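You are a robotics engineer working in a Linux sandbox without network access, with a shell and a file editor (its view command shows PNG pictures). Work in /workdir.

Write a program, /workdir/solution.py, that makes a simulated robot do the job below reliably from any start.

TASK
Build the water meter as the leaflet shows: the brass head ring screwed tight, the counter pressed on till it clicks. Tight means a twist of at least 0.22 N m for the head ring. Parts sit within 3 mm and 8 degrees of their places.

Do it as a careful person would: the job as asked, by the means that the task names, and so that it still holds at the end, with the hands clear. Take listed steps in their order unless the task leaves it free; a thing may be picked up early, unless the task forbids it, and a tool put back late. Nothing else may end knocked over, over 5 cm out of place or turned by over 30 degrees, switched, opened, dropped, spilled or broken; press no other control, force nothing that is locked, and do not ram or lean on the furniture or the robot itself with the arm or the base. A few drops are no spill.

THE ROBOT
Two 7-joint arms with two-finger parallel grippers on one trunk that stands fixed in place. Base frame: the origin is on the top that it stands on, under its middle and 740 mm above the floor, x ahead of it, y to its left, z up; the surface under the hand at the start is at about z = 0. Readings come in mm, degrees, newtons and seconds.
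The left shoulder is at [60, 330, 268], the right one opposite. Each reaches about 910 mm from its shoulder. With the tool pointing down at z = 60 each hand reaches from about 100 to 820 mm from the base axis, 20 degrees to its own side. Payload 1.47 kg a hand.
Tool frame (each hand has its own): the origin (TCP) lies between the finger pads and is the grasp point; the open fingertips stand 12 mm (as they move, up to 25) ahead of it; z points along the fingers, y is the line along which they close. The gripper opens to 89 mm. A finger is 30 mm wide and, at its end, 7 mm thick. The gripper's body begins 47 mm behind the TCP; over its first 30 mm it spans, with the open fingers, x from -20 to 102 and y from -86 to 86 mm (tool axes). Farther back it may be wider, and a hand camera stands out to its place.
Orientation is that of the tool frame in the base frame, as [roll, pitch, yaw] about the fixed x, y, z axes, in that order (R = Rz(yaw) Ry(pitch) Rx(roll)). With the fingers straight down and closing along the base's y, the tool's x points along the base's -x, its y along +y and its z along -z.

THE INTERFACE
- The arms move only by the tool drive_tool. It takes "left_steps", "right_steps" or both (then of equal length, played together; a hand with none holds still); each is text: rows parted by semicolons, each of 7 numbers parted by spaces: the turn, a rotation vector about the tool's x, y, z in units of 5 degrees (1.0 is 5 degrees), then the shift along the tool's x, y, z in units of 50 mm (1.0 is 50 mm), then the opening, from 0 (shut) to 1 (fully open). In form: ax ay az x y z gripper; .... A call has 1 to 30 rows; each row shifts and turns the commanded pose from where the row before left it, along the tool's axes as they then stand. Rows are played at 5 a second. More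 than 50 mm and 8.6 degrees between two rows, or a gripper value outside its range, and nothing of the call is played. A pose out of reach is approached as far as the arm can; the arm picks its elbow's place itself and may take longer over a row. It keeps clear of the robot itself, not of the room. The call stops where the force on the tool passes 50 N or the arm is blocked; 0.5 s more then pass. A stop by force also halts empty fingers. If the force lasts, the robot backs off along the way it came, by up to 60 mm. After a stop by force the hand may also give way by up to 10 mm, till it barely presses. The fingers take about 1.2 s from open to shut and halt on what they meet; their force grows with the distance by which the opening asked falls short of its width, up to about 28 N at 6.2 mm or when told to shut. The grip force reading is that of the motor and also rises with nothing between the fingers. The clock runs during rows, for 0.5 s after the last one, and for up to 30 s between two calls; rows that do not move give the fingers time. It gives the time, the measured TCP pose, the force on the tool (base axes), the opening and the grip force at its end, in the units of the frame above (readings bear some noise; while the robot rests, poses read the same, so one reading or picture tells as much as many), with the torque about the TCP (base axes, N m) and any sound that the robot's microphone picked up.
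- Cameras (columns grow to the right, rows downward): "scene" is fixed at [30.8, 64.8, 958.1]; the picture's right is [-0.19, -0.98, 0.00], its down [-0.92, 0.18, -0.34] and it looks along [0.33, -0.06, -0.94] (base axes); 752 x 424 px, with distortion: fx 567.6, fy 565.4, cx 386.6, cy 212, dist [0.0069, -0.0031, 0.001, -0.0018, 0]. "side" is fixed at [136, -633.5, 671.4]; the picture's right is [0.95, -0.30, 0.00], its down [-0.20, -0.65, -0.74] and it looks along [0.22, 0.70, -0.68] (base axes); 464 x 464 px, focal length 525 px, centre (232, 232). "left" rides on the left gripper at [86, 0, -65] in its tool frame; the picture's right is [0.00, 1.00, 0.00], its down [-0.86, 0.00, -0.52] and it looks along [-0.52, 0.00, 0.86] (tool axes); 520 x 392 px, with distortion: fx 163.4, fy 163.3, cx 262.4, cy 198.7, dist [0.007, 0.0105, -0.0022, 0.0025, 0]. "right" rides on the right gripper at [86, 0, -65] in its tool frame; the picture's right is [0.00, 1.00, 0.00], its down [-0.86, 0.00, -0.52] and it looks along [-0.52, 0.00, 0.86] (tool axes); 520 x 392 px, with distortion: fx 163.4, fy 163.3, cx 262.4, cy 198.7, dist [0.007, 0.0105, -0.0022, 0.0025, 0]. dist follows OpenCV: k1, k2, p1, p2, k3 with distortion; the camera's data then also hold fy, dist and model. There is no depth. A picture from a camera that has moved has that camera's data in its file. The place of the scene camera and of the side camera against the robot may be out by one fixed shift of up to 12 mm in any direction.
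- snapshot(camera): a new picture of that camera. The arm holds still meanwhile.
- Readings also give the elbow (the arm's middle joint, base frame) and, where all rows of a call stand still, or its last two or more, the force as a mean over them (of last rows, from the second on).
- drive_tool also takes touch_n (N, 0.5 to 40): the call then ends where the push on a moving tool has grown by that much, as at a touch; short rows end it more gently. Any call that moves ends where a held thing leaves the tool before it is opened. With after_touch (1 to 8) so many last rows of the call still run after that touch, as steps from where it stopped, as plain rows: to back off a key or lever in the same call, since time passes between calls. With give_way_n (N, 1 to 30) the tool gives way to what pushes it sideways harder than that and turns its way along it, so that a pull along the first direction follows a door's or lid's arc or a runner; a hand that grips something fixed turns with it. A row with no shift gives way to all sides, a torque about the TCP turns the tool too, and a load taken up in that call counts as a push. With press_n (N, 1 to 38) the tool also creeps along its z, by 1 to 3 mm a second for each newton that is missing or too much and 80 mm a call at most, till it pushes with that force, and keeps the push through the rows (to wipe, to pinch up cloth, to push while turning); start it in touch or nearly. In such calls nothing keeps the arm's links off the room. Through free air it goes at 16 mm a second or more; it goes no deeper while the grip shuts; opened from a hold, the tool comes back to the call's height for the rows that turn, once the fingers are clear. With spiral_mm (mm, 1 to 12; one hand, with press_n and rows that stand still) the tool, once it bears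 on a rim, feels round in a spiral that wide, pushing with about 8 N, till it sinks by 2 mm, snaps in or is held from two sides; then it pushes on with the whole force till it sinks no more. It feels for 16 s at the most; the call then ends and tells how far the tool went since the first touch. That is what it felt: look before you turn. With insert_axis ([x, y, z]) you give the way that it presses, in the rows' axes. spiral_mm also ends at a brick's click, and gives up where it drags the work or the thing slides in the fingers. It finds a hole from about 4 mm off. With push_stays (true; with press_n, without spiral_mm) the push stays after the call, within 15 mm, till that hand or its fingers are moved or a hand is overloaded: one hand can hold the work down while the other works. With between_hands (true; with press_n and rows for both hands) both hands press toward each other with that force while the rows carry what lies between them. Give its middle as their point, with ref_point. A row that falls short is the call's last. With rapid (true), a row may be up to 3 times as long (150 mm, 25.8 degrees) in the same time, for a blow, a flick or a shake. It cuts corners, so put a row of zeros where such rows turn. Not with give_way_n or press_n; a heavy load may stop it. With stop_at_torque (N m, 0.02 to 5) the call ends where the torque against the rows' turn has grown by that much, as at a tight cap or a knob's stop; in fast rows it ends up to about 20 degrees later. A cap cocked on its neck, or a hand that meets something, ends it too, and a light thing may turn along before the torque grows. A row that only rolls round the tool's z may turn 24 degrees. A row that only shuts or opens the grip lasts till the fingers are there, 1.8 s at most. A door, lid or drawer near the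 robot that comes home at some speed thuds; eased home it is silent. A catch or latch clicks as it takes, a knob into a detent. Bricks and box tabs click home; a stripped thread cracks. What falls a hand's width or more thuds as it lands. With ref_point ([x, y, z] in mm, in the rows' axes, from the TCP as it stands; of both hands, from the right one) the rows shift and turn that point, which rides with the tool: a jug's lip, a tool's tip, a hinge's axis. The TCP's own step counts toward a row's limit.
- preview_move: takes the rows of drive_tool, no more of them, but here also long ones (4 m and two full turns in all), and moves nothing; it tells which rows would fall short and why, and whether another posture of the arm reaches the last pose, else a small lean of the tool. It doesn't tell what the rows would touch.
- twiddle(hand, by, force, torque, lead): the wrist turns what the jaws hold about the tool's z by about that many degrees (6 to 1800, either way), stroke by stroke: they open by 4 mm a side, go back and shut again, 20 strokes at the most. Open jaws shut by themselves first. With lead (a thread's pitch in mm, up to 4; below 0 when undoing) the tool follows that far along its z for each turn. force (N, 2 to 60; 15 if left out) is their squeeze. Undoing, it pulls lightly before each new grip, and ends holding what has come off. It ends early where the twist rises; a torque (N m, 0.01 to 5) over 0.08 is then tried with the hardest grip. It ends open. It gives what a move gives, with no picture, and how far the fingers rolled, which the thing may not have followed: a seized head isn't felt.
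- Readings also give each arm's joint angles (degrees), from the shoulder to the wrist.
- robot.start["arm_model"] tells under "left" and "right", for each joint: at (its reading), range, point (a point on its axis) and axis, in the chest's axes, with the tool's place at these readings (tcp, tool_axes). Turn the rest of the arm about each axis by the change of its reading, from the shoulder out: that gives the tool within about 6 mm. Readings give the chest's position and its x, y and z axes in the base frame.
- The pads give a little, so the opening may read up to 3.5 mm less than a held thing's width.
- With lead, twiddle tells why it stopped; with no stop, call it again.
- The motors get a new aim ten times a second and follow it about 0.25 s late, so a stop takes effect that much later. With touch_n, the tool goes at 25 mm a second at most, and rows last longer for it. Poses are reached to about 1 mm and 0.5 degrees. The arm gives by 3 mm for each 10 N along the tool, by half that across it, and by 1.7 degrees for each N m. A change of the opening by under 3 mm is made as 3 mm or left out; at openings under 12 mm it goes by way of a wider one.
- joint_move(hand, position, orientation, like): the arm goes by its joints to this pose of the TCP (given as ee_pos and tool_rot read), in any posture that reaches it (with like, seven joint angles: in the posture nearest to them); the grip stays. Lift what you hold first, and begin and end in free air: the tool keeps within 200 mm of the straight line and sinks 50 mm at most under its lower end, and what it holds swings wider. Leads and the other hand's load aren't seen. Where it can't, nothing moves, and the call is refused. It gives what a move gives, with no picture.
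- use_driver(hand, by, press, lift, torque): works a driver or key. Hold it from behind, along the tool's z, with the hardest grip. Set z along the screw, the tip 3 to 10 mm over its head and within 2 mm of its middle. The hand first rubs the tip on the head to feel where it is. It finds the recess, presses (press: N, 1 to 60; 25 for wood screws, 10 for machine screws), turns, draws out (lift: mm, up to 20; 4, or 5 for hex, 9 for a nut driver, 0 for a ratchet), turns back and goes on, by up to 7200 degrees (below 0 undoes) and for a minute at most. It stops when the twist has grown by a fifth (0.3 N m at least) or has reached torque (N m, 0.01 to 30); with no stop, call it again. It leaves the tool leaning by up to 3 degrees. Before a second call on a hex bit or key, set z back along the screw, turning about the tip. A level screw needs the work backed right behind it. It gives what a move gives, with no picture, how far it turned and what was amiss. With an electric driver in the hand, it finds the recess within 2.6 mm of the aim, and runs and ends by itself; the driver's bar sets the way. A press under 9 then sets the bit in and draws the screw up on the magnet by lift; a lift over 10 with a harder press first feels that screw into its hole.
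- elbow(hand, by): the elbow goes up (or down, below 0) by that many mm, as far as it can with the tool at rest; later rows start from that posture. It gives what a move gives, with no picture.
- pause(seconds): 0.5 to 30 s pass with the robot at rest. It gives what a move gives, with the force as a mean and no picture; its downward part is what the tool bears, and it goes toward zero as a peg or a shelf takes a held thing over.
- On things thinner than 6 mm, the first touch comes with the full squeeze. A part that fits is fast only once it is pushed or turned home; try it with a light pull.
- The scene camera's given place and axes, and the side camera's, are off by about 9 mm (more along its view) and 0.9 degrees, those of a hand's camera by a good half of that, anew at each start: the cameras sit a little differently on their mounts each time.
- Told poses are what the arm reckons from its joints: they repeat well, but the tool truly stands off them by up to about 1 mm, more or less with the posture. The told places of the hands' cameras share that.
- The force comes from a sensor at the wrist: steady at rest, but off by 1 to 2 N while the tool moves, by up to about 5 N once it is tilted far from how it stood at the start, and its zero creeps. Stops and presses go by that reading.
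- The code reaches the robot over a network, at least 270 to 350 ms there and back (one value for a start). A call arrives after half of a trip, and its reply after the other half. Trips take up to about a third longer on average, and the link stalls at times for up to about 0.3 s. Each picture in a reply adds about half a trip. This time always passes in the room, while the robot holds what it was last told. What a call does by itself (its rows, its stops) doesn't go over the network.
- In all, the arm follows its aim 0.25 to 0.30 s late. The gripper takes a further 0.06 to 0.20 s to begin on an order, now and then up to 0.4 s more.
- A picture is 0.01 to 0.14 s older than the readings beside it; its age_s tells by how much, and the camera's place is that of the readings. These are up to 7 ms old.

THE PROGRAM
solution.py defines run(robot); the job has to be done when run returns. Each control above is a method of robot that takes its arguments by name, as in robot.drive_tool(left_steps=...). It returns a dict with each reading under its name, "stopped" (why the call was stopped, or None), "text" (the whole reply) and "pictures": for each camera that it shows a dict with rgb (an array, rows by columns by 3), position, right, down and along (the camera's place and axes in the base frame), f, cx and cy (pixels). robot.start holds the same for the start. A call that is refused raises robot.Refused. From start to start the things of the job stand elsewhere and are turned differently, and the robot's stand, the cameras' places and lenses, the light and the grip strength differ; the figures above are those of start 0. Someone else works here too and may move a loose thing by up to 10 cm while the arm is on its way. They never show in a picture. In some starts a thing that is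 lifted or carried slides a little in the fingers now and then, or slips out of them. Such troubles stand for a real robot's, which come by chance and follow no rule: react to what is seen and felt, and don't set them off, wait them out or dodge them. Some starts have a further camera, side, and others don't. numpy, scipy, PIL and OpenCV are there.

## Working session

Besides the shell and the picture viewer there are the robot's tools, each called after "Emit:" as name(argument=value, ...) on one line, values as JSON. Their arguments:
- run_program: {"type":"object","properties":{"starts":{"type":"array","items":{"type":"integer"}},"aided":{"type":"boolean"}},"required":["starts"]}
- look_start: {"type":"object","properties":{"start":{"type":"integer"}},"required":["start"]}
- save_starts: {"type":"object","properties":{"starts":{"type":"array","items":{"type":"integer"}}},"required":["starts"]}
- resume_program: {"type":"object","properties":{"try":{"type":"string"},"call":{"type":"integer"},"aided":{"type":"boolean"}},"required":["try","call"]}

Start 0 reads:
clock: 0.0
left_ee_pos: [348.8, 178.0, 333.2]
left_tool_rot: [180.0, 0.0, -179.9]
left_ft_force: [0.0, 0.0, 0.0]
left_ft_torque: [0.0, 0.0, 0.0]
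left_width: 88.7
left_gripper_force: 0.1
left_joint angles: [69.3, -35.7, -29.9, 126.6, -16.9, 85.6, -134.3]
left_elbow: [37.0, 465.1, 531.9]
right_ee_pos: [381.5, -87.3, 328.6]
right_tool_rot: [-180.0, 0.0, -179.9]
right_ft_force: [0.0, 0.0, 0.0]
right_ft_torque: [0.0, 0.0, 0.0]
right_width: 88.7
right_gripper_force: 0.0
right_joint angles: [45.6, -15.0, -7.4, 115.9, -2.0, 79.0, -141.3]
right_elbow: [47.1, -353.0, 565.2]
chest position: [0.2, -0.0, 267.8]
chest axes: [[1.0, 0.0004, 0.0], [-0.0004, 1.0, 0.0], [0.0, 0.0, 1.0]]
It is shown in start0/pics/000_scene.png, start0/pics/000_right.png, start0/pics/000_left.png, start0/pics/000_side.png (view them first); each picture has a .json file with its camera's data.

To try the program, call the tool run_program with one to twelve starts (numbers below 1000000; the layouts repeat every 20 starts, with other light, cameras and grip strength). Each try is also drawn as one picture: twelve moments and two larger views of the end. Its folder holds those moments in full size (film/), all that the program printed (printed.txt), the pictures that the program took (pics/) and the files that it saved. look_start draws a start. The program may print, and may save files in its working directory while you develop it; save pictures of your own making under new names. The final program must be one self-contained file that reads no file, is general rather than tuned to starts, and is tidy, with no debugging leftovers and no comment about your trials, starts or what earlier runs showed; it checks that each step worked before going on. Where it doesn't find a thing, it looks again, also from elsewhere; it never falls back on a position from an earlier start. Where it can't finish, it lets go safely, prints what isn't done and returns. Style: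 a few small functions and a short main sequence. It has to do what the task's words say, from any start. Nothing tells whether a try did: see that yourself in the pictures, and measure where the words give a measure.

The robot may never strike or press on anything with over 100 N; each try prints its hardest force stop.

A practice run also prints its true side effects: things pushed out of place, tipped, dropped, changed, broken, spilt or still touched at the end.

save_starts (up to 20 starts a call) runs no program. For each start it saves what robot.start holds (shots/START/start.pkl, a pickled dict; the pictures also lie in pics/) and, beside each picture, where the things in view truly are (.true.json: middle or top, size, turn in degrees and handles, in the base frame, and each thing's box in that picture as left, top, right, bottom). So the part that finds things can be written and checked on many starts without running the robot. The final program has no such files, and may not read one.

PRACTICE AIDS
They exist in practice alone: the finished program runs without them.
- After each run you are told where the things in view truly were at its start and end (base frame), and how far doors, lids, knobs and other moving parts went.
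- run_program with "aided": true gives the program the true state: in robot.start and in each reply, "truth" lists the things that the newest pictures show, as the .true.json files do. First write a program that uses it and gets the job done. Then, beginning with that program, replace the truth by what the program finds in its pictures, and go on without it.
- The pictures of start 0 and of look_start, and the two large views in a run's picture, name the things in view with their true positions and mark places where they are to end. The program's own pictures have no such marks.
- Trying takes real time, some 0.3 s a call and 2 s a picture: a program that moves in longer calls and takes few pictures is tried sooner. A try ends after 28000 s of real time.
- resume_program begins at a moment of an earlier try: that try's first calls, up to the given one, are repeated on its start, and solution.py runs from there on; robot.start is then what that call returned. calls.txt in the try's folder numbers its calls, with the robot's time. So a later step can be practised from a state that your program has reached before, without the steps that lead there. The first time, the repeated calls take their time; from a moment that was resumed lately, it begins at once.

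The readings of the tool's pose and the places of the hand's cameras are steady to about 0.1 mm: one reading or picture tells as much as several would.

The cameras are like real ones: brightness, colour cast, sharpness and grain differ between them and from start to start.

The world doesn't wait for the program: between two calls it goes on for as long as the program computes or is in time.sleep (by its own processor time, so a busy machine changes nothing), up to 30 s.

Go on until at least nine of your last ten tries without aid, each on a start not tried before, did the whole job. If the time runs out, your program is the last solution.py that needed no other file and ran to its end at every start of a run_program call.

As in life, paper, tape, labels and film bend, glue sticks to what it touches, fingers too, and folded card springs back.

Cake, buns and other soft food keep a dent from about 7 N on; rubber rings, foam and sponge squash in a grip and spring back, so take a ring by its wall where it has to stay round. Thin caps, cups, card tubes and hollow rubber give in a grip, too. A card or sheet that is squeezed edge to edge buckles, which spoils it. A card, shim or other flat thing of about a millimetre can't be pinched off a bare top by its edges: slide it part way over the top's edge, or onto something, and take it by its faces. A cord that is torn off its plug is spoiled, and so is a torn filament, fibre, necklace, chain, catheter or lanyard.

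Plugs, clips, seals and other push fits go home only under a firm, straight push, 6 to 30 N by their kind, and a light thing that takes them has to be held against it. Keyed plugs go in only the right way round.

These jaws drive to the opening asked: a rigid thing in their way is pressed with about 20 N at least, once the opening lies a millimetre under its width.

```bash
cd /workdir; ls -laR . | head -60; nproc; python3 -c "import sys,cv2,scipy,numpy;print(sys.version,cv2.__version__,scipy.__version__,numpy.__version__)"
```

```text
.:
total 16
drwxr-xr-x  4 agent agent 4096 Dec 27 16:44 .
drwxr-xr-x 22 root  root  4096 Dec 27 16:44 ..
drwxr-xr-x  2 agent agent 4096 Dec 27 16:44 pics
drwxr-xr-x  3 agent agent 4096 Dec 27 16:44 start0

./pics:
total 8
drwxr-xr-x 2 agent agent 4096 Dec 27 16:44 .
drwxr-xr-x 4 agent agent 4096 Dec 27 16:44 ..

./start0:
total 12
drwxr-xr-x 3 agent agent 4096 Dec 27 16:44 .
drwxr-xr-x 4 agent agent 4096 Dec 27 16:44 ..
drwxr-xr-x 2 agent agent 4096 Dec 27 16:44 pics

./start0/pics:
total 1312
drwxr-xr-x 2 agent agent   4096 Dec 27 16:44 .
drwxr-xr-x 3 agent agent   4096 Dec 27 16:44 ..
-rw-r--r-- 1 agent agent    271 Jan  1  1970 000_left.json
-rw-r--r-- 1 agent agent 307317 Jan  1  1970 000_left.png
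-rw-r--r-- 1 agent agent    271 Jan  1  1970 000_right.json
-rw-r--r-- 1 agent agent 285007 Jan  1  1970 000_right.png
-rw-r--r-- 1 agent agent    271 Jan  1  1970 000_scene.json
-rw-r--r-- 1 agent agent 389051 Jan  1  1970 000_scene.png
-rw-r--r-- 1 agent agent    196 Jan  1  1970 000_side.json
-rw-r--r-- 1 agent agent 328817 Jan  1  1970 000_side.png
2
3.13.15 (main, Aug  5 2026, 12:25:43) [GCC 15.3.0] 4.12.0 1.16.1 2.3.5
```

View /workdir/start0/pics/000_scene.png

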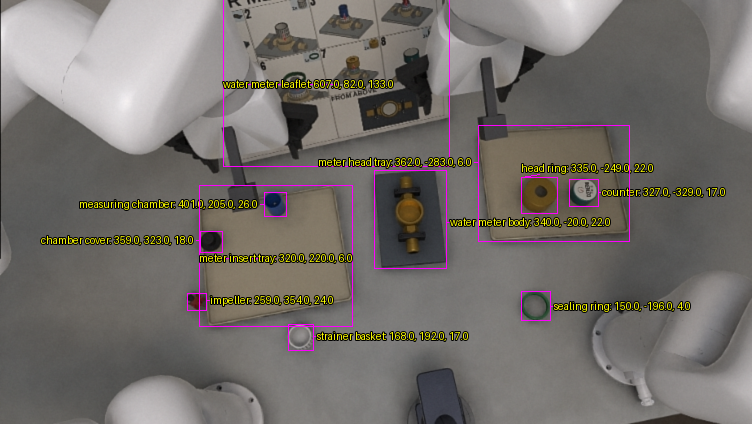

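View /workdir/start0/pics/000_right.png

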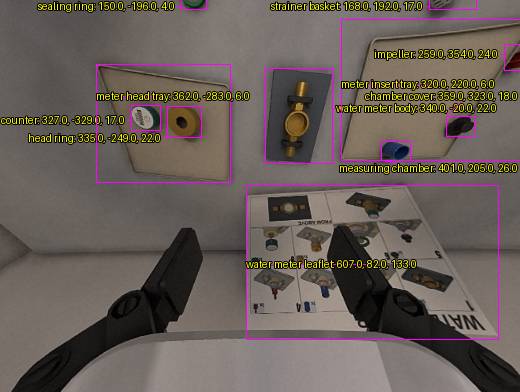

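View /workdir/start0/pics/000_left.png

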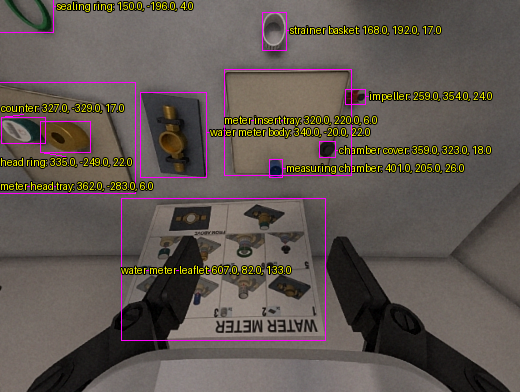

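View /workdir/start0/pics/000_side.png

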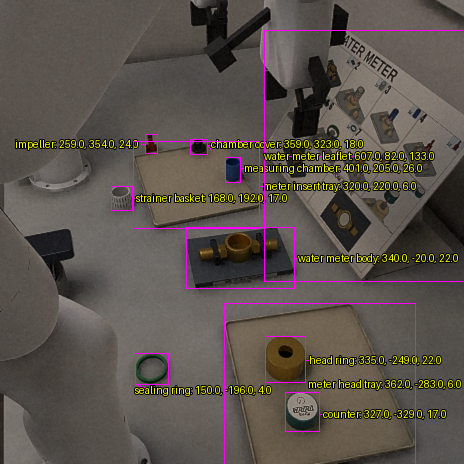

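Emit:
save_starts(starts=[0,1,2,3,4,5,6,7,8,9,10,11,12,13,14,15,16,17,18,19])

```text
shots/0: start.pkl, pics/000_scene.true.json, pics/000_right.true.json, pics/000_left.true.json, pics/000_side.true.json
shots/1: start.pkl, pics/000_scene.true.json, pics/000_right.true.json, pics/000_left.true.json, pics/000_side.true.json
shots/2: start.pkl, pics/000_scene.true.json, pics/000_right.true.json, pics/000_left.true.json, pics/000_side.true.json
shots/3: start.pkl, pics/000_scene.true.json, pics/000_right.true.json, pics/000_left.true.json, pics/000_side.true.json
shots/4: start.pkl, pics/000_scene.true.json, pics/000_right.true.json, pics/000_left.true.json, pics/000_side.true.json
shots/5: start.pkl, pics/000_scene.true.json, pics/000_right.true.json, pics/000_left.true.json, pics/000_side.true.json
shots/6: start.pkl, pics/000_scene.true.json, pics/000_right.true.json, pics/000_left.true.json, pics/000_side.true.json
shots/7: start.pkl, pics/000_scene.true.json, pics/000_right.true.json, pics/000_left.true.json, pics/000_side.true.json
shots/8: start.pkl, pics/000_scene.true.json, pics/000_right.true.json, pics/000_left.true.json, pics/000_side.true.json
shots/9: start.pkl, pics/000_scene.true.json, pics/000_right.true.json, pics/000_left.true.json, pics/000_side.true.json
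shots/10: start.pkl, pics/000_scene.true.json, pics/000_right.true.json, pics/000_left.true.json, pics/000_side.true.json
shots/11: start.pkl, pics/000_scene.true.json, pics/000_right.true.json, pics/000_left.true.json, pics/000_side.true.json
shots/12: start.pkl, pics/000_scene.true.json, pics/000_right.true.json, pics/000_left.true.json, pics/000_side.true.json
shots/13: start.pkl, pics/000_scene.true.json, pics/000_right.true.json, pics/000_left.true.json, pics/000_side.true.json
shots/14: start.pkl, pics/000_scene.true.json, pics/000_right.true.json, pics/000_left.true.json, pics/000_side.true.json
shots/15: start.pkl, pics/000_scene.true.json, pics/000_right.true.json, pics/000_left.true.json, pics/000_side.true.json
shots/16: start.pkl, pics/000_scene.true.json, pics/000_right.true.json, pics/000_left.true.json, pics/000_side.true.json
shots/17: start.pkl, pics/000_scene.true.json, pics/000_right.true.json, pics/000_left.true.json, pics/000_side.true.json
shots/18: start.pkl, pics/000_scene.true.json, pics/000_right.true.json, pics/000_left.true.json, pics/000_side.true.json
shots/19: start.pkl, pics/000_scene.true.json, pics/000_right.true.json, pics/000_left.true.json, pics/000_side.true.json
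```

```bash
cd /workdir; cat start0/pics/*.json; ls -R shots | head -40
```

```text
{"position": [262.8, 178.2, 398.2], "right": [-0.0019, 1.0, -0.0012], "down": [0.8572, 0.0022, 0.5151], "along": [0.5151, -0.0001, -0.8572], "f": 163.4, "cx": 262.4, "cy": 198.7, "fy": 163.3, "dist": [0.007, 0.0105, -0.0022, 0.0025, 0], "model": "radial", "age_s": 0.029}{"position": [294.2, -88.4, 393.9], "right": [-0.0014, 1.0, -0.0009], "down": [0.8567, 0.0017, 0.5158], "along": [0.5158, -0.0001, -0.8567], "f": 163.4, "cx": 262.4, "cy": 198.7, "fy": 163.3, "dist": [0.007, 0.0105, -0.0022, 0.0025, 0], "model": "radial", "age_s": 0.026}{"position": [30.8, 64.8, 958.1], "right": [-0.192, -0.9814, 0.0], "down": [-0.9247, 0.1809, -0.3351], "along": [0.3289, -0.0643, -0.9422], "f": 567.6, "cx": 386.6, "cy": 212.0, "fy": 565.4, "dist": [0.0069, -0.0031, 0.001, -0.0018, 0], "model": "radial", "age_s": 0.106}{"position": [136.0, -633.5, 671.4], "right": [0.9534, -0.3016, 0.0], "down": [-0.2043, -0.6459, -0.7356], "along": [0.2218, 0.7013, -0.6774], "f": 524.6, "cx": 232.0, "cy": 232.0, "age_s": 0.097}shots:
0
1
10
11
12
13
14
15
16
17
18
19
2
3
4
5
6
7
8
9

shots/0:
pics
start.pkl

shots/0/pics:
000_left.json
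000_left.png
000_left.true.json
000_right.json
000_right.png
000_right.true.json
000_scene.json
000_scene.png
000_scene.true.json
000_side.json
000_side.png
000_side.true.json
```

```bash
cd /workdir; cat shots/0/pics/000_scene.true.json; echo; python3 -c "
import pickle
s=pickle.load(open('shots/0/start.pkl','rb'))
for k,v in s.items():
    if k=='pictures':
        for c,p in v.items(): print(c,{a:(b if a!='rgb' else b.shape) for a,b in p.items()})
    else: print(k,v)
"
```

```text
{"time_s": 0.0, "things": [{"name": "water meter body", "centre": [340.0, -20.0, 22.0], "size": [170.0, 110.0, 44.0], "yaw": -6.0, "tilt": 0, "foot_top_z": [0.0, 44.0], "box": [374, 170, 446, 268]}, {"name": "strainer basket", "centre": [168.0, 192.0, 17.0], "size": [37.0, 37.0, 33.0], "yaw": -122.0, "tilt": 0, "foot_top_z": [0.0, 33.0], "box": [288, 324, 313, 350]}, {"name": "measuring chamber", "centre": [401.0, 205.0, 26.0], "size": [31.0, 31.0, 41.0], "yaw": 39.0, "tilt": 0, "foot_top_z": [5.0, 46.0], "box": [264, 192, 286, 216]}, {"name": "impeller", "centre": [259.0, 354.0, 24.0], "size": [25.0, 22.0, 47.0], "yaw": 165.0, "tilt": 0, "foot_top_z": [0.0, 47.0], "box": [187, 293, 206, 310]}, {"name": "chamber cover", "centre": [359.0, 323.0, 18.0], "size": [36.0, 36.0, 26.0], "yaw": 143.0, "tilt": 0, "foot_top_z": [5.0, 31.0], "box": [200, 231, 222, 252]}, {"name": "sealing ring", "centre": [150.0, -196.0, 4.0], "size": [47.0, 47.0, 8.0], "yaw": -16.0, "tilt": 0, "foot_top_z": [0.0, 8.0], "box": [521, 291, 550, 320]}, {"name": "head ring", "centre": [335.0, -249.0, 22.0], "size": [55.0, 55.0, 34.0], "yaw": -118.0, "tilt": 0, "foot_top_z": [5.0, 39.0], "box": [521, 177, 557, 213]}, {"name": "counter", "centre": [327.0, -329.0, 17.0], "size": [43.0, 43.0, 24.0], "yaw": 171.0, "tilt": 0,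 "foot_top_z": [5.0, 29.0], "box": [569, 179, 598, 206]}, {"name": "meter insert tray", "centre": [320.0, 220.0, 6.0], "size": [240.0, 210.0, 11.0], "yaw": -90.0, "tilt": 0, "foot_top_z": [0.0, 11.0], "box": [199, 185, 352, 326]}, {"name": "water meter leaflet", "centre": [607.0, 82.0, 133.0], "size": [420.0, 193.0, 265.0], "yaw": -87.0, "tilt": 0, "foot_top_z": [0.0, 265.0], "box": [223, -2, 449, 166]}, {"name": "meter head tray", "centre": [362.0, -283.0, 6.0], "size": [240.0, 210.0, 11.0], "yaw": -97.0, "tilt": 0, "foot_top_z": [0.0, 11.0], "box": [478, 125, 629, 241]}]}
stopped None
text clock: 0.0
left_ee_pos: [348.8, 178.0, 333.2]
left_tool_rot: [180.0, 0.0, -179.9]
left_ft_force: [0.0, 0.0, 0.0]
left_ft_torque: [0.0, 0.0, 0.0]
left_width: 88.7
left_gripper_force: 0.1
left_joint angles: [69.3, -35.7, -29.9, 126.6, -16.9, 85.6, -134.3]
left_elbow: [37.0, 465.1, 531.9]
right_ee_pos: [381.5, -87.3, 328.6]
right_tool_rot: [-180.0, 0.0, -179.9]
right_ft_force: [0.0, 0.0, 0.0]
right_ft_torque: [0.0, 0.0, 0.0]
right_width: 88.7
right_gripper_force: 0.0
right_joint angles: [45.6, -15.0, -7.4, 115.9, -2.0, 79.0, -141.3]
right_elbow: [47.1, -353.0, 565.2]
chest position: [0.2, -0.0, 267.8]
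chest axes: [[1.0, 0.0004, 0.0], [-0.0004, 1.0, 0.0], [0.0, 0.0, 1.0]]
clock 0.0
left_ee_pos [348.8, 178.0, 333.2]
left_tool_rot [180.0, 0.0, -179.9]
left_ft_force [0.0, 0.0, 0.0]
left_ft_torque [0.0, 0.0, 0.0]
left_width 88.7
left_gripper_force 0.1
left_joint angles [69.3, -35.7, -29.9, 126.6, -16.9, 85.6, -134.3]
left_elbow [37.0, 465.1, 531.9]
right_ee_pos [381.5, -87.3, 328.6]
right_tool_rot [-180.0, 0.0, -179.9]
right_ft_force [0.0, 0.0, 0.0]
right_ft_torque [0.0, 0.0, 0.0]
right_width 88.7
right_gripper_force 0.0
right_joint angles [45.6, -15.0, -7.4, 115.9, -2.0, 79.0, -141.3]
right_elbow [47.1, -353.0, 565.2]
chest position [0.2, -0.0, 267.8]
chest axes [[1.0, 0.0004, 0.0], [-0.0004, 1.0, 0.0], [0.0, 0.0, 1.0]]
scene {'position': array([ 30.8,  64.8, 958.1]), 'right': array([-0.192 , -0.9814,  0.    ]), 'down': array([-0.9247,  0.1809, -0.3351]), 'along': array([ 0.3289, -0.0643, -0.9422]), 'f': 567.6, 'cx': 386.6, 'cy': 212.0, 'fy': 565.4, 'dist': array([ 0.0069, -0.0031,  0.001 , -0.0018,  0.    ]), 'model': 'radial', 'age_s': 0.106, 'rgb': (424, 752, 3)}
right {'position': array([294.2, -88.4, 393.9]), 'right': array([-1.4e-03,  1.0e+00, -9.0e-04]), 'down': array([0.8567, 0.0017, 0.5158]), 'along': array([ 5.158e-01, -1.000e-04, -8.567e-01]), 'f': 163.4, 'cx': 262.4, 'cy': 198.7, 'fy': 163.3, 'dist': array([ 0.007 ,  0.0105, -0.0022,  0.0025,  0.    ]), 'model': 'radial', 'age_s': 0.026, 'rgb': (392, 520, 3)}
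left {'position': array([262.8, 178.2, 398.2]), 'right': array([-0.0019,  1.    , -0.0012]), 'down': array([0.8572, 0.0022, 0.5151]), 'along': array([ 5.151e-01, -1.000e-04, -8.572e-01]), 'f': 163.4, 'cx': 262.4, 'cy': 198.7, 'fy': 163.3, 'dist': array([ 0.007 ,  0.0105, -0.0022,  0.0025,  0.    ]), 'model': 'radial', 'age_s': 0.029, 'rgb': (392, 520, 3)}
side {'position': array([ 136. , -633.5,  671.4]), 'right': array([ 0.9534, -0.3016,  0.    ]), 'down': array([-0.2043, -0.6459, -0.7356]), 'along': array([ 0.2218,  0.7013, -0.6774]), 'f': 524.6, 'cx': 232.0, 'cy': 232.0, 'age_s': 0.097, 'rgb': (464, 464, 3)}
arm_model {'left': {'at': [69.33, -35.73, -29.9, 126.56, -16.94, 85.6, -134.28], 'range': [[-175.0, 175.0], [-116.0, 118.0], [-175.0, 175.0], [-3.0, 181.0], [-175.0, 175.0], [-95.0, 178.0], [-175.0, 175.0]], 'point': [[60.0, 330.0, 0.0], [60.0, 330.0, 0.0], [-0.4, 490.1, 237.9], [37.1, 464.7, 264.5], [296.0, 232.2, 312.0], [296.0, 232.2, 312.0], [349.0, 177.9, 215.0]], 'axis': [[0.0, 0.0, -1.0], [0.9357, 0.3529, 0.0], [0.2061, -0.5463, -0.8118], [0.6683, 0.6846, -0.291], [-0.6968, 0.7131, 0.077], [0.7152, 0.6989, -0.0005], [0.0006, 0.0001, 1.0]], 'slides': [False, False, False, False, False, False, False], 'tcp': [348.9, 177.9, 65.2], 'tool_axes': [[-1.0, -0.0012, 0.0006], [-0.0012, 1.0, -0.0001], [-0.0006, -0.0001, -1.0]]}, 'right': {'at': [45.58, -15.01, -7.41, 115.87, -1.95, 79.01, -141.26], 'range': [[-175.0, 175.0], [-116.0, 118.0], [-175.0, 175.0], [-3.0, 181.0], [-175.0, 175.0], [-95.0, 178.0], [-175.0, 175.0]], 'point': [[60.0, -330.0, 0.0], [60.0, -330.0, 0.0], [6.9, -384.2, 283.0], [46.9, -353.0, 296.5], [322.1, -135.2, 307.4], [322.1, -135.2, 307.4], [381.4, -87.6, 210.4]], 'axis': [[0.0, 0.0, 1.0], [-0.7142, 0.7, 0.0], [-0.1813, -0.185, 0.9659], [-0.621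, 0.7831, 0.0334], [0.7652, 0.615, -0.1903], [-0.6265, 0.7795, 0.0], [0.0003, 0.0001, -1.0]], 'slides': [False, False, False, False, False, False, False], 'tcp': [381.4, -87.6, 60.6], 'tool_axes': [[-1.0, -0.0009, -0.0003], [-0.0009, 1.0, 0.0002], [0.0003, 0.0001, -1.0]]}}
```

```bash
cd /workdir; mkdir -p tmp; python3 -c "
import cv2,numpy as np,pickle
for i in range(20):
    s=pickle.load(open(f'shots/{i}/start.pkl','rb'))
    print(i,{c:(p['rgb'].shape[:2],round(p['f'])) for c,p in s['pictures'].items()}, s['pictures']['scene']['position'], s['left_ee_pos'],s['right_ee_pos'],s['chest position'])
ims=[cv2.resize(cv2.imread(f'shots/{i}/pics/000_scene.png'),(752,424)) for i in range(20)]
for k in range(0,20,6):
    g=ims[k:k+6]
    while len(g)<6: g.append(np.zeros_like(ims[0]))
    cv2.imwrite(f'tmp/scenes{k}.png',np.vstack([np.hstack(g[j:j+2]) for j in (0,2,4)]))
"
```

```text
0 {'scene': ((424, 752), 568), 'right': ((392, 520), 163), 'left': ((392, 520), 163), 'side': ((464, 464), 525)} [ 30.8  64.8 958.1] [348.8, 178.0, 333.2] [381.5, -87.3, 328.6] [0.2, -0.0, 267.8]
1 {'scene': ((424, 752), 548), 'right': ((392, 520), 163), 'left': ((392, 520), 163), 'side': ((464, 464), 476)} [ 316.9  106.  1023.8] [341.5, 455.9, 339.3] [460.5, 46.8, 257.4] [-0.0, 0.1, 268.0]
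2 {'scene': ((424, 752), 568), 'right': ((392, 520), 163), 'left': ((392, 520), 163), 'side': ((464, 464), 597)} [  78.  -149.3  974.5] [376.6, 106.8, 330.2] [391.1, -247.5, 339.0] [0.1, 0.0, 267.8]
3 {'scene': ((424, 752), 462), 'right': ((392, 520), 163), 'left': ((392, 520), 163), 'side': ((464, 464), 606)} [112.8  -7.5 987.9] [456.3, 75.9, 276.1] [269.8, -671.0, 286.4] [0.0, 0.0, 268.0]
4 {'scene': ((424, 752), 522), 'right': ((392, 520), 163), 'left': ((392, 520), 163), 'side': ((464, 464), 637)} [-58.7 -62.2 970. ] [409.4, 216.1, 328.1] [424.7, -183.8, 279.7] [-0.1, -0.0, 268.1]
5 {'scene': ((424, 752), 539), 'right': ((392, 520), 163), 'left': ((392, 520), 163), 'side': ((464, 464), 551)} [-57.7 -90.6 948.8] [360.9, 152.5, 341.2] [428.3, -176.5, 293.2] [0.2, -0.1, 268.0]
6 {'scene': ((424, 752), 501), 'right': ((392, 520), 163), 'left': ((392, 520), 163), 'side': ((464, 464), 637)} [-38.2 193.2 933.6] [403.4, 227.2, 311.8] [386.9, -62.1, 287.3] [0.2, -0.1, 268.0]
7 {'scene': ((424, 752), 501), 'right': ((392, 520), 163), 'left': ((392, 520), 163), 'side': ((464, 464), 637)} [ 34.1  86.5 984.4] [403.1, 227.8, 299.2] [380.4, -94.3, 298.5] [-0.2, -0.1, 268.0]
8 {'scene': ((424, 752), 309), 'right': ((392, 520), 163), 'left': ((392, 520), 163), 'side': ((464, 464), 466)} [-84.4   1.1 767. ] [466.5, 169.2, 265.9] [351.2, -173.4, 340.3] [0.1, -0.1, 267.7]
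9 {'scene': ((424, 752), 535), 'right': ((392, 520), 163), 'left': ((392, 520), 163), 'side': ((464, 464), 637)} [ 339.7 -254.4 1082.7] [458.7, -65.1, 223.5] [74.3, -730.2, 354.9] [-0.1, 0.1, 267.8]
10 {'scene': ((424, 752), 568), 'right': ((392, 520), 163), 'left': ((392, 520), 163), 'side': ((464, 464), 637)} [ 365.8 -132.1 1389.2] [450.9, 103.2, 267.9] [355.3, -295.3, 345.4] [-0.0, -0.0, 267.9]
11 {'scene': ((424, 752), 568), 'right': ((392, 520), 163), 'left': ((392, 520), 163), 'side': ((464, 464), 549)} [  57.7  -73.7 1016.5] [426.1, 181.1, 289.4] [435.3, -156.1, 271.2] [-0.1, 0.0, 267.9]
12 {'scene': ((424, 752), 447), 'right': ((392, 520), 163), 'left': ((392, 520), 163), 'side': ((464, 464), 524)} [119.9  51.9 964.5] [462.5, 18.1, 308.0] [338.5, -356.0, 343.6] [-0.1, 0.1, 268.1]
13 {'scene': ((424, 752), 568), 'right': ((392, 520), 163), 'left': ((392, 520), 163), 'side': ((464, 464), 637)} [-58.6 -83.6 958.5] [410.2, 214.6, 261.8] [364.3, -144.5, 333.9] [0.0, -0.1, 268.0]
14 {'scene': ((424, 752), 506), 'right': ((392, 520), 163), 'left': ((392, 520), 163), 'side': ((464, 464), 446)} [ 148.8 -361.  1091.4] [390.0, 37.7, 278.2] [147.4, -720.9, 283.1] [-0.0, -0.0, 268.0]
15 {'scene': ((424, 752), 568), 'right': ((392, 520), 163), 'left': ((392, 520), 163), 'side': ((464, 464), 562)} [-115.2  -69.7 1252.4] [422.3, 189.8, 269.6] [374.6, -117.7, 298.2] [-0.0, 0.1, 268.0]
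16 {'scene': ((424, 752), 505), 'right': ((392, 520), 163), 'left': ((392, 520), 163), 'side': ((464, 464), 637)} [  -3.4 -228.2  966.8] [434.2, 159.4, 273.6] [427.7, -177.0, 264.1] [-0.0, -0.0, 267.9]
17 {'scene': ((424, 752), 265), 'right': ((392, 520), 163), 'left': ((392, 520), 163), 'side': ((464, 464), 587)} [-84.2  10.6 767.8] [408.8, 218.0, 327.0] [381.1, -91.2, 289.8] [-0.2, 0.2, 268.0]
18 {'scene': ((424, 752), 505), 'right': ((392, 520), 163), 'left': ((392, 520), 163), 'side': ((464, 464), 518)} [-20.9 177.1 924.1] [381.0, 90.6, 350.3] [360.5, -152.3, 336.5] [-0.1, 0.1, 268.0]
19 {'scene': ((424, 752), 547), 'right': ((392, 520), 163), 'left': ((392, 520), 163), 'side': ((464, 464), 575)} [ -21.3 -156.6  958.7] [362.4, 147.6, 348.9] [550.2, -331.0, 179.0] [0.1, 0.2, 268.0]
```

View /workdir/tmp/scenes0.png

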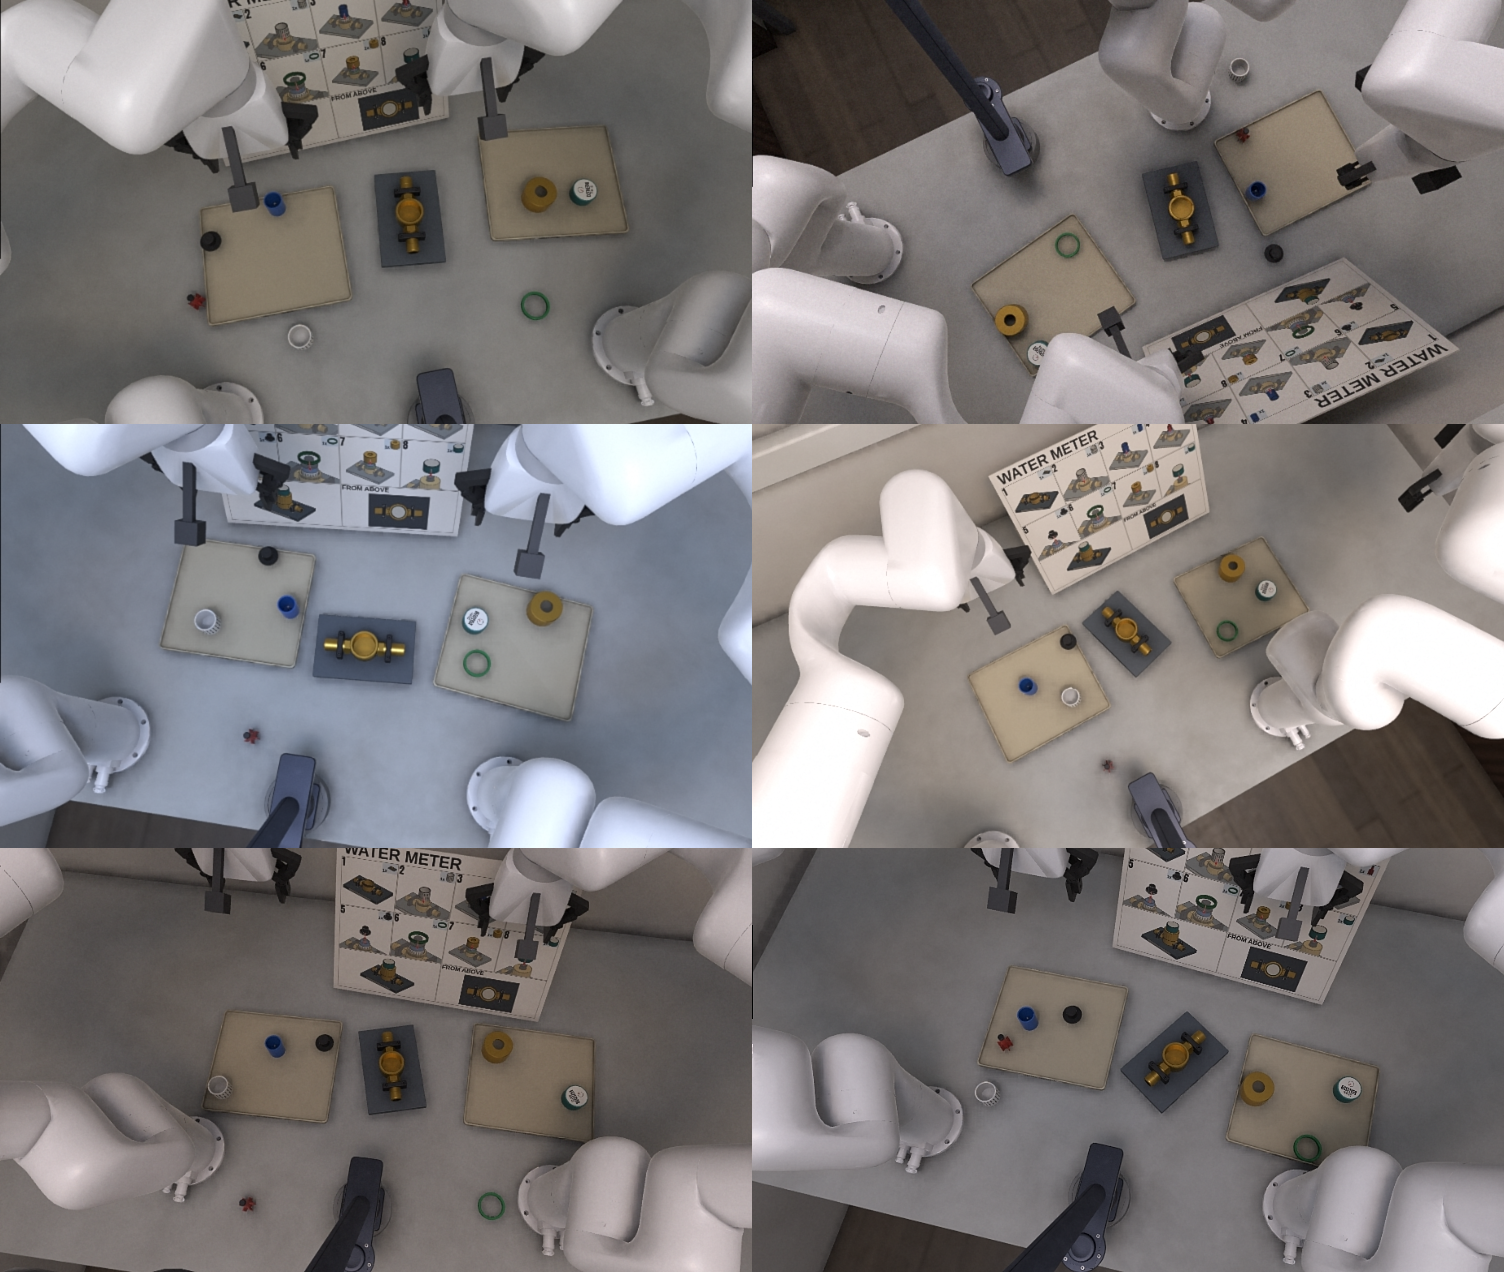

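View /workdir/tmp/scenes6.png

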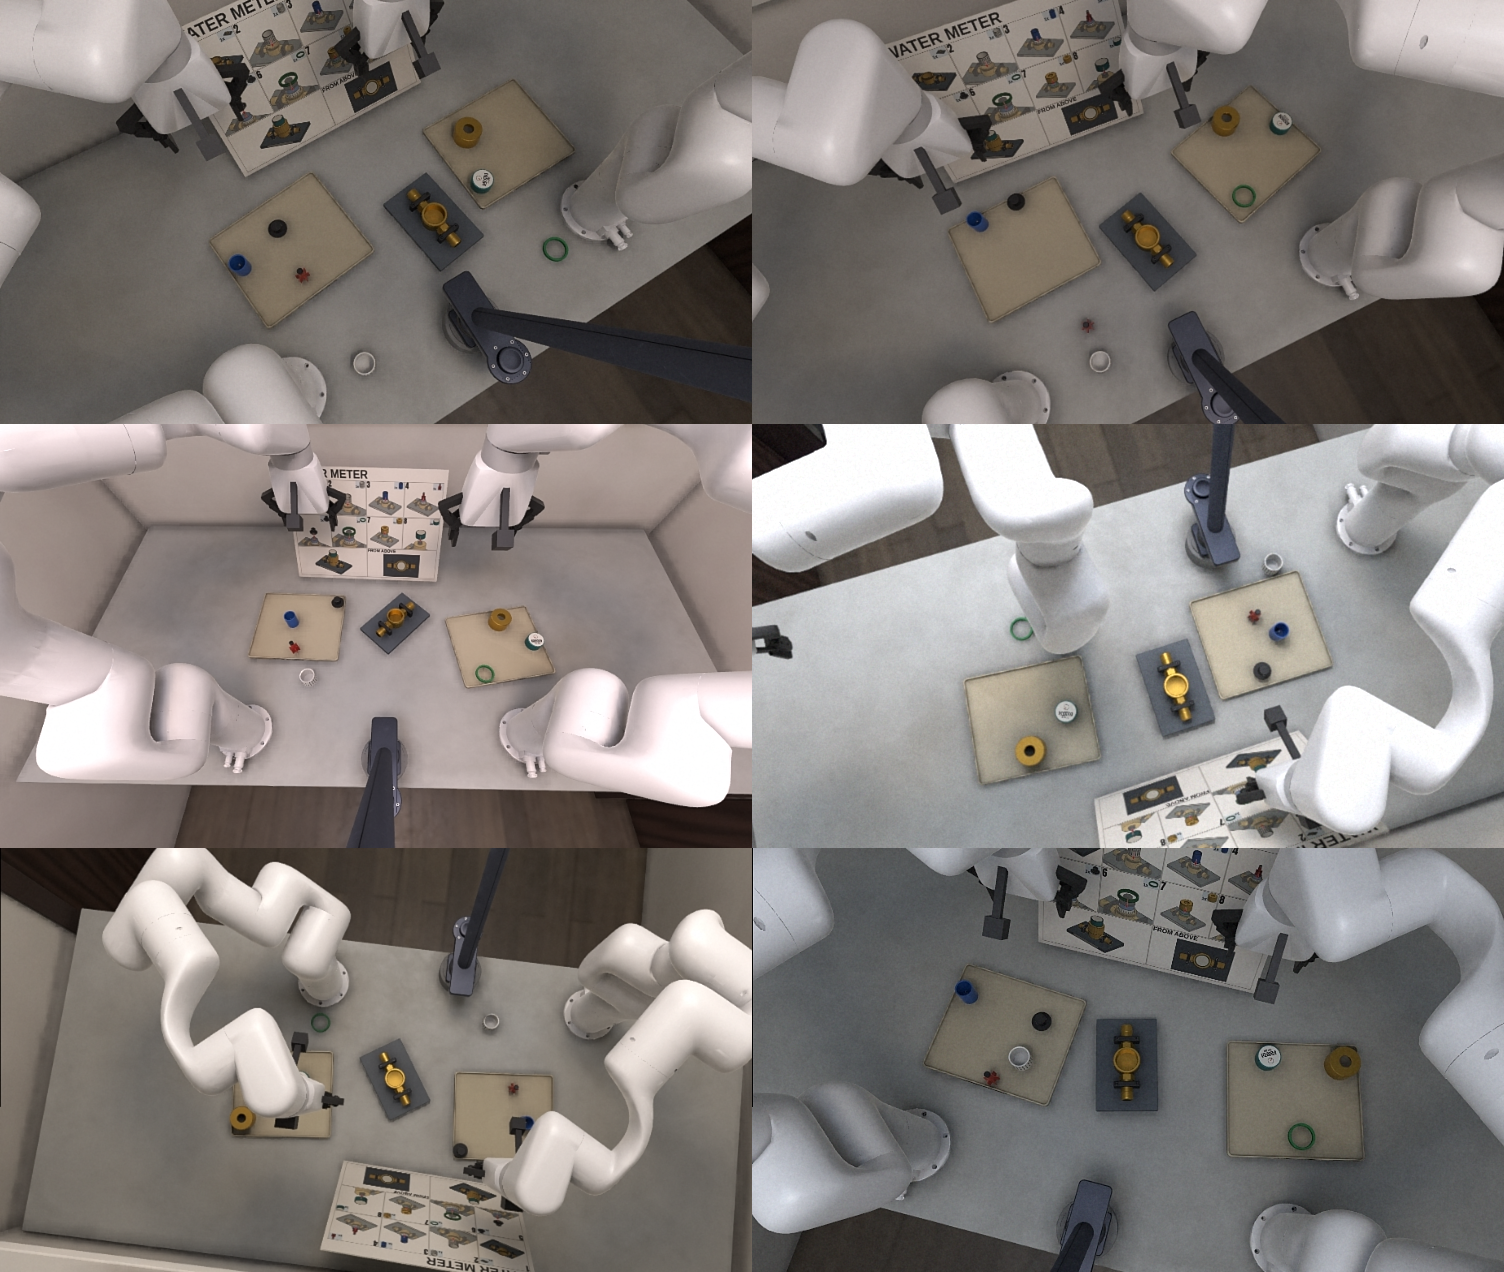

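View /workdir/tmp/scenes12.png

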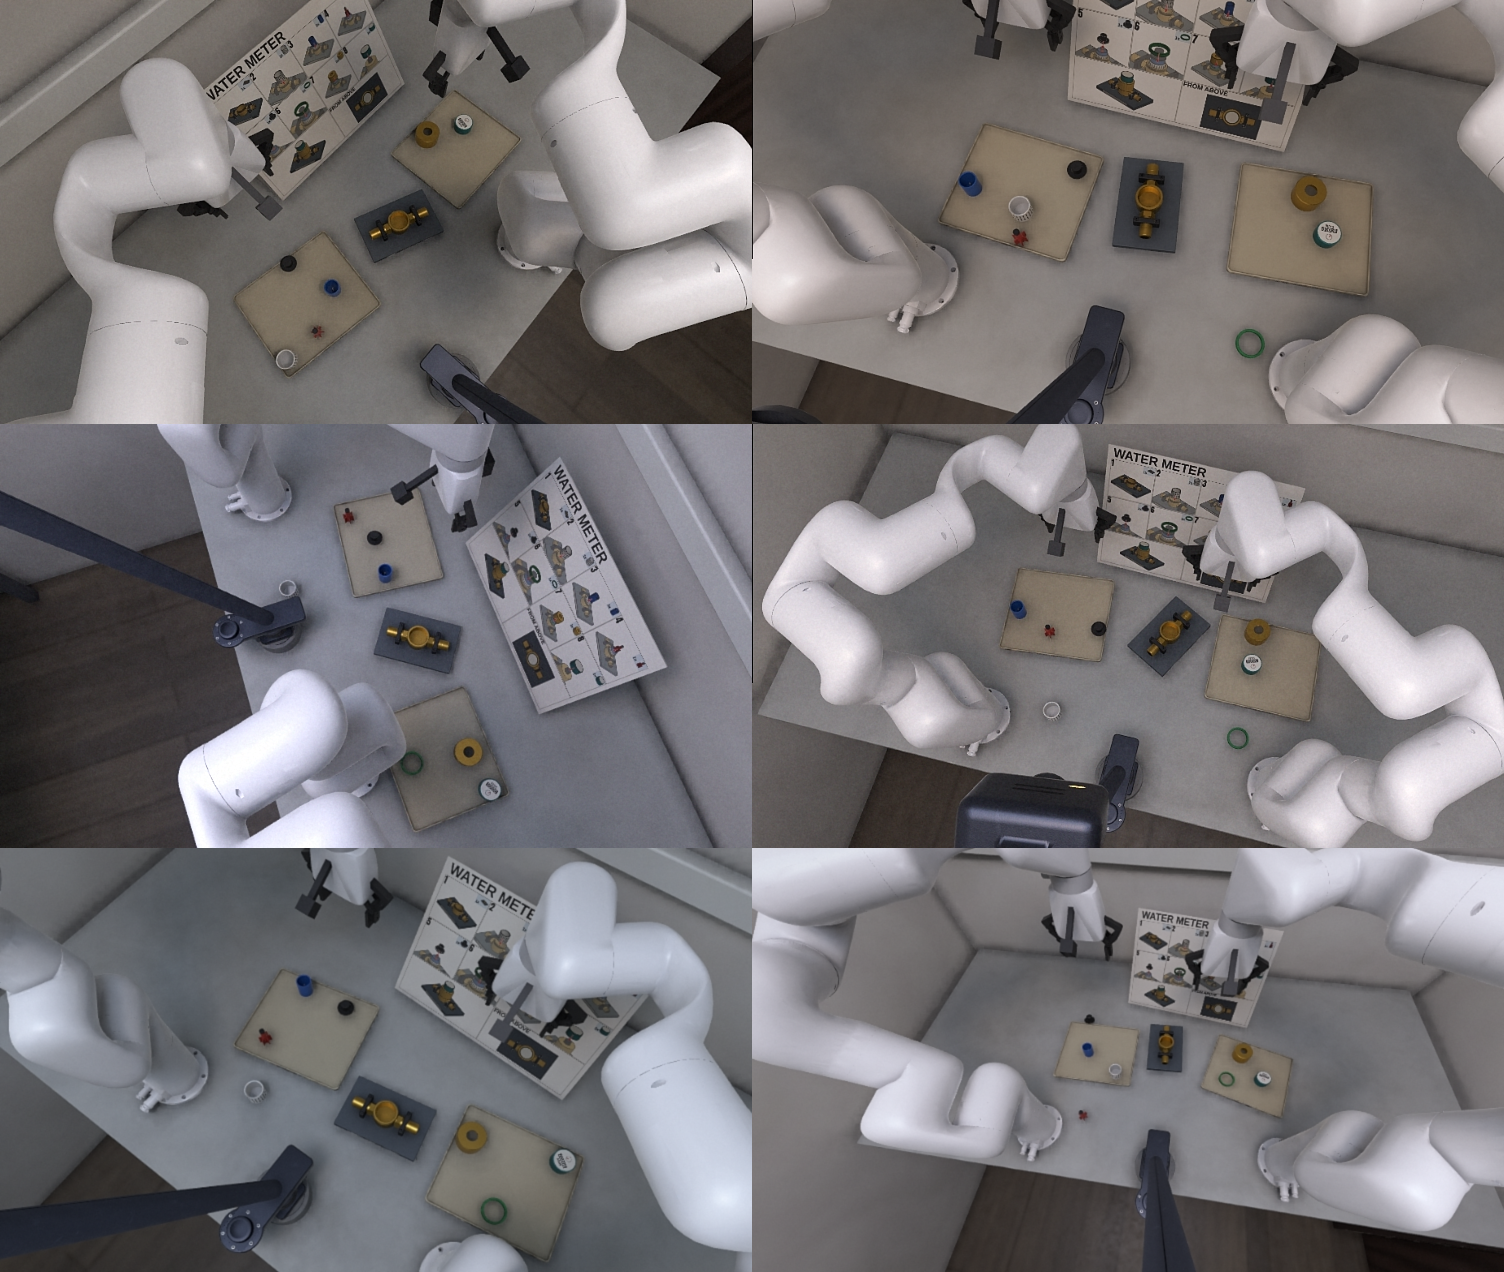

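```bash
cd /workdir; python3 -c "
import json,glob
for i in range(20):
    T={}
    for f in glob.glob(f'shots/{i}/pics/*.true.json'):
        for t in json.load(open(f))['things']: T[t['name']]=t
    print('---',i)
    for n,t in sorted(T.items()): print('  ',n[:22].ljust(22),[int(v) for v in t['centre']],[int(v) for v in t['size']],int(t['yaw']),t['tilt'],int(t['foot_top_z'][0]), [k for k in t if k not in ('name','centre','size','yaw','tilt','foot_top_z','box')] or '')
" > tmp/layouts.txt; head -100 tmp/layouts.txt
```

```text
--- 0
   chamber cover          [359, 323, 18] [36, 36, 26] 143 0 5 
   counter                [327, -329, 17] [43, 43, 24] 171 0 5 
   head ring              [335, -249, 22] [55, 55, 34] -118 0 5 
   impeller               [259, 354, 24] [25, 22, 47] 165 0 0 
   measuring chamber      [401, 205, 26] [31, 31, 41] 39 0 5 
   meter head tray        [362, -283, 6] [240, 210, 11] -97 0 0 
   meter insert tray      [320, 220, 6] [240, 210, 11] -90 0 0 
   sealing ring           [150, -196, 4] [47, 47, 8] -16 0 0 
   strainer basket        [168, 192, 17] [37, 37, 33] -122 0 0 
   water meter body       [340, -20, 22] [170, 110, 44] -6 0 0 
   water meter leaflet    [607, 82, 133] [420, 193, 265] -87 0 0 
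--- 1
   chamber cover          [411, 353, 13] [36, 36, 26] 132 0 0 
   counter                [377, -123, 17] [43, 43, 24] 27 0 5 
   head ring              [299, -141, 22] [55, 55, 34] 161 0 5 
   impeller               [182, 406, 29] [25, 22, 47] 47 0 5 
   measuring chamber      [290, 374, 26] [31, 31, 41] -134 0 5 
   meter head tray        [289, -55, 6] [240, 210, 11] -81 0 0 
   meter insert tray      [270, 470, 6] [240, 210, 11] -90 0 0 
   sealing ring           [220, 9, 9] [47, 47, 8] 20 0 5 
   strainer basket        [62, 460, 17] [37, 37, 33] -57 0 0 
   water meter body       [256, 232, 22] [170, 110, 44] 167 0 0 
   water meter leaflet    [562, 254, 133] [420, 193, 265] -93 0 0 
--- 2
   chamber cover          [409, 134, 18] [36, 36, 26] -121 0 5 
   counter                [343, -245, 17] [43, 43, 24] -22 0 5 
   head ring              [382, -360, 22] [55, 55, 34] -116 0 5 
   impeller               [91, 98, 24] [25, 22, 47] 140 0 0 
   measuring chamber      [317, 77, 26] [31, 31, 41] -71 0 5 
   meter head tray        [313, -318, 6] [240, 210, 11] -96 0 0 
   meter insert tray      [320, 170, 6] [240, 210, 11] -90 0 0 
   sealing ring           [271, -258, 9] [47, 47, 8] -96 0 5 
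   strainer basket        [271, 210, 22] [37, 37, 33] 70 0 5 
   water meter body       [267, -64, 22] [170, 110, 44] 94 0 0 
   water meter leaflet    [578, 21, 133] [420, 193, 265] -85 0 0 
--- 3
   chamber cover          [393, 5, 18] [36, 36, 26] -138 0 5 
   counter                [294, -438, 17] [43, 43, 24] -49 0 5 
   head ring              [375, -395, 22] [55, 55, 34] -26 0 5 
   impeller               [119, 46, 24] [25, 22, 47] -71 0 0 
   measuring chamber      [340, 121, 26] [31, 31, 41] -20 0 5 
   meter head tray        [313, -386, 6] [240, 210, 11] -91 0 0 
   meter insert tray      [325, 107, 6] [240, 210, 11] -88 0 0 
   sealing ring           [255, -316, 9] [47, 47, 8] -55 0 5 
   strainer basket        [279, 51, 22] [37, 37, 33] -88 0 5 
   water meter body       [353, -117, 22] [170, 110, 44] -163 0 0 
   water meter leaflet    [615, -216, 133] [420, 193, 265] -88 0 0 
--- 4
   chamber cover          [300, 124, 18] [36, 36, 26] -112 0 5 
   counter                [253, -361, 17] [43, 43, 24] 31 0 5 
   head ring              [333, -210, 22] [55, 55, 34] 38 0 5 
   impeller               [-20, 202, 24] [25, 22, 47] 165 0 0 
   measuring chamber      [275, 214, 26] [31, 31, 41] -22 0 5 
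   meter head tray        [280, -281, 6] [240, 210, 11] -91 0 0 
   meter insert tray      [245, 213, 6] [240, 210, 11] -89 0 0 
   sealing ring           [36, -222, 4] [47, 47, 8] 47 0 0 
   strainer basket        [181, 300, 22] [37, 37, 33] 56 0 5 
   water meter body       [267, -13, 22] [170, 110, 44] -165 0 0 
   water meter leaflet    [513, -85, 133] [420, 193, 265] -93 0 0 
--- 5
   chamber cover          [312, 134, 18] [36, 36, 26] 110 0 5 
   counter                [279, -381, 17] [43, 43, 24] 77 0 5 
   head ring              [242, -224, 22] [55, 55, 34] 109 0 5 
   impeller               [227, 238, 29] [25, 22, 47] -73 0 5 
   measuring chamber      [281, 209, 26] [31, 31, 41] -171 0 5 
   meter head tray        [241, -313, 6] [240, 210, 11] -93 0 0 
   meter insert tray      [286, 162, 6] [240, 210, 11] -89 0 0 
   sealing ring           [161, -328, 9] [47, 47, 8] -107 0 5 
   strainer basket        [129, 239, 17] [37, 37, 33] -65 0 0 
   water meter body       [267, -72, 22] [170, 110, 44] -34 0 0 
   water meter leaflet    [553, -119, 133] [420, 193, 265] -94 0 0 
--- 6
   chamber cover          [337, 213, 18] [36, 36, 26] -166 0 5 
   counter                [217, -174, 17] [43, 43, 24] 136 0 5 
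   head ring              [321, -209, 22] [55, 55, 34] -88 0 5 
   impeller               [231, 215, 29] [25, 22, 47] 13 0 5 
   measuring chamber      [302, 303, 26] [31, 31, 41] 110 0 5 
   meter head tray        [278, -260, 6] [240, 210, 11] -88 0 0 
   meter insert tray      [295, 206, 6] [240, 210, 11] -83 0 0 
   sealing ring           [34, -219, 4] [47, 47, 8] -31 0 0 
   strainer basket        [38, 195, 17] [37, 37, 33] -140 0 0 
   water meter body       [200, -50, 22] [170, 110, 44] -172 0 0 
   water meter leaflet    [572, 12, 133] [420, 193, 265] -89 0 0 
--- 7
   chamber cover          [421, 189, 18] [36, 36, 26] 83 0 5 
   counter                [345, -377, 17] [43, 43, 24] -166 0 5 
   head ring              [397, -273, 22] [55, 55, 34] -100 0 5 
   impeller               [135, 155, 24] [25, 22, 47] -84 0 0 
   measuring chamber      [409, 270, 26] [31, 31, 41] 180 0 5 
   meter head tray        [323, -285, 6] [240, 210, 11] -73 0 0 
   meter insert tray      [330, 209, 6] [240, 210, 11] -86 0 0 
   sealing ring           [238, -233, 9] [47, 47, 8] -108 0 5 
   strainer basket        [66, 159, 17] [37, 37, 33] 66 0 0 
   water meter body       [237, -16, 22] [170, 110, 44] -165 0 0 
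   water meter leaflet    [601, 75, 133] [420, 193, 265] -93 0 0 
--- 8
   chamber cover          [424, 144, 18] [36, 36, 26] -119 0 5 
   counter                [301, -395, 17] [43, 43, 24] 92 0 5 
   head ring              [365, -311, 22] [55, 55, 34] 111 0 5 
```

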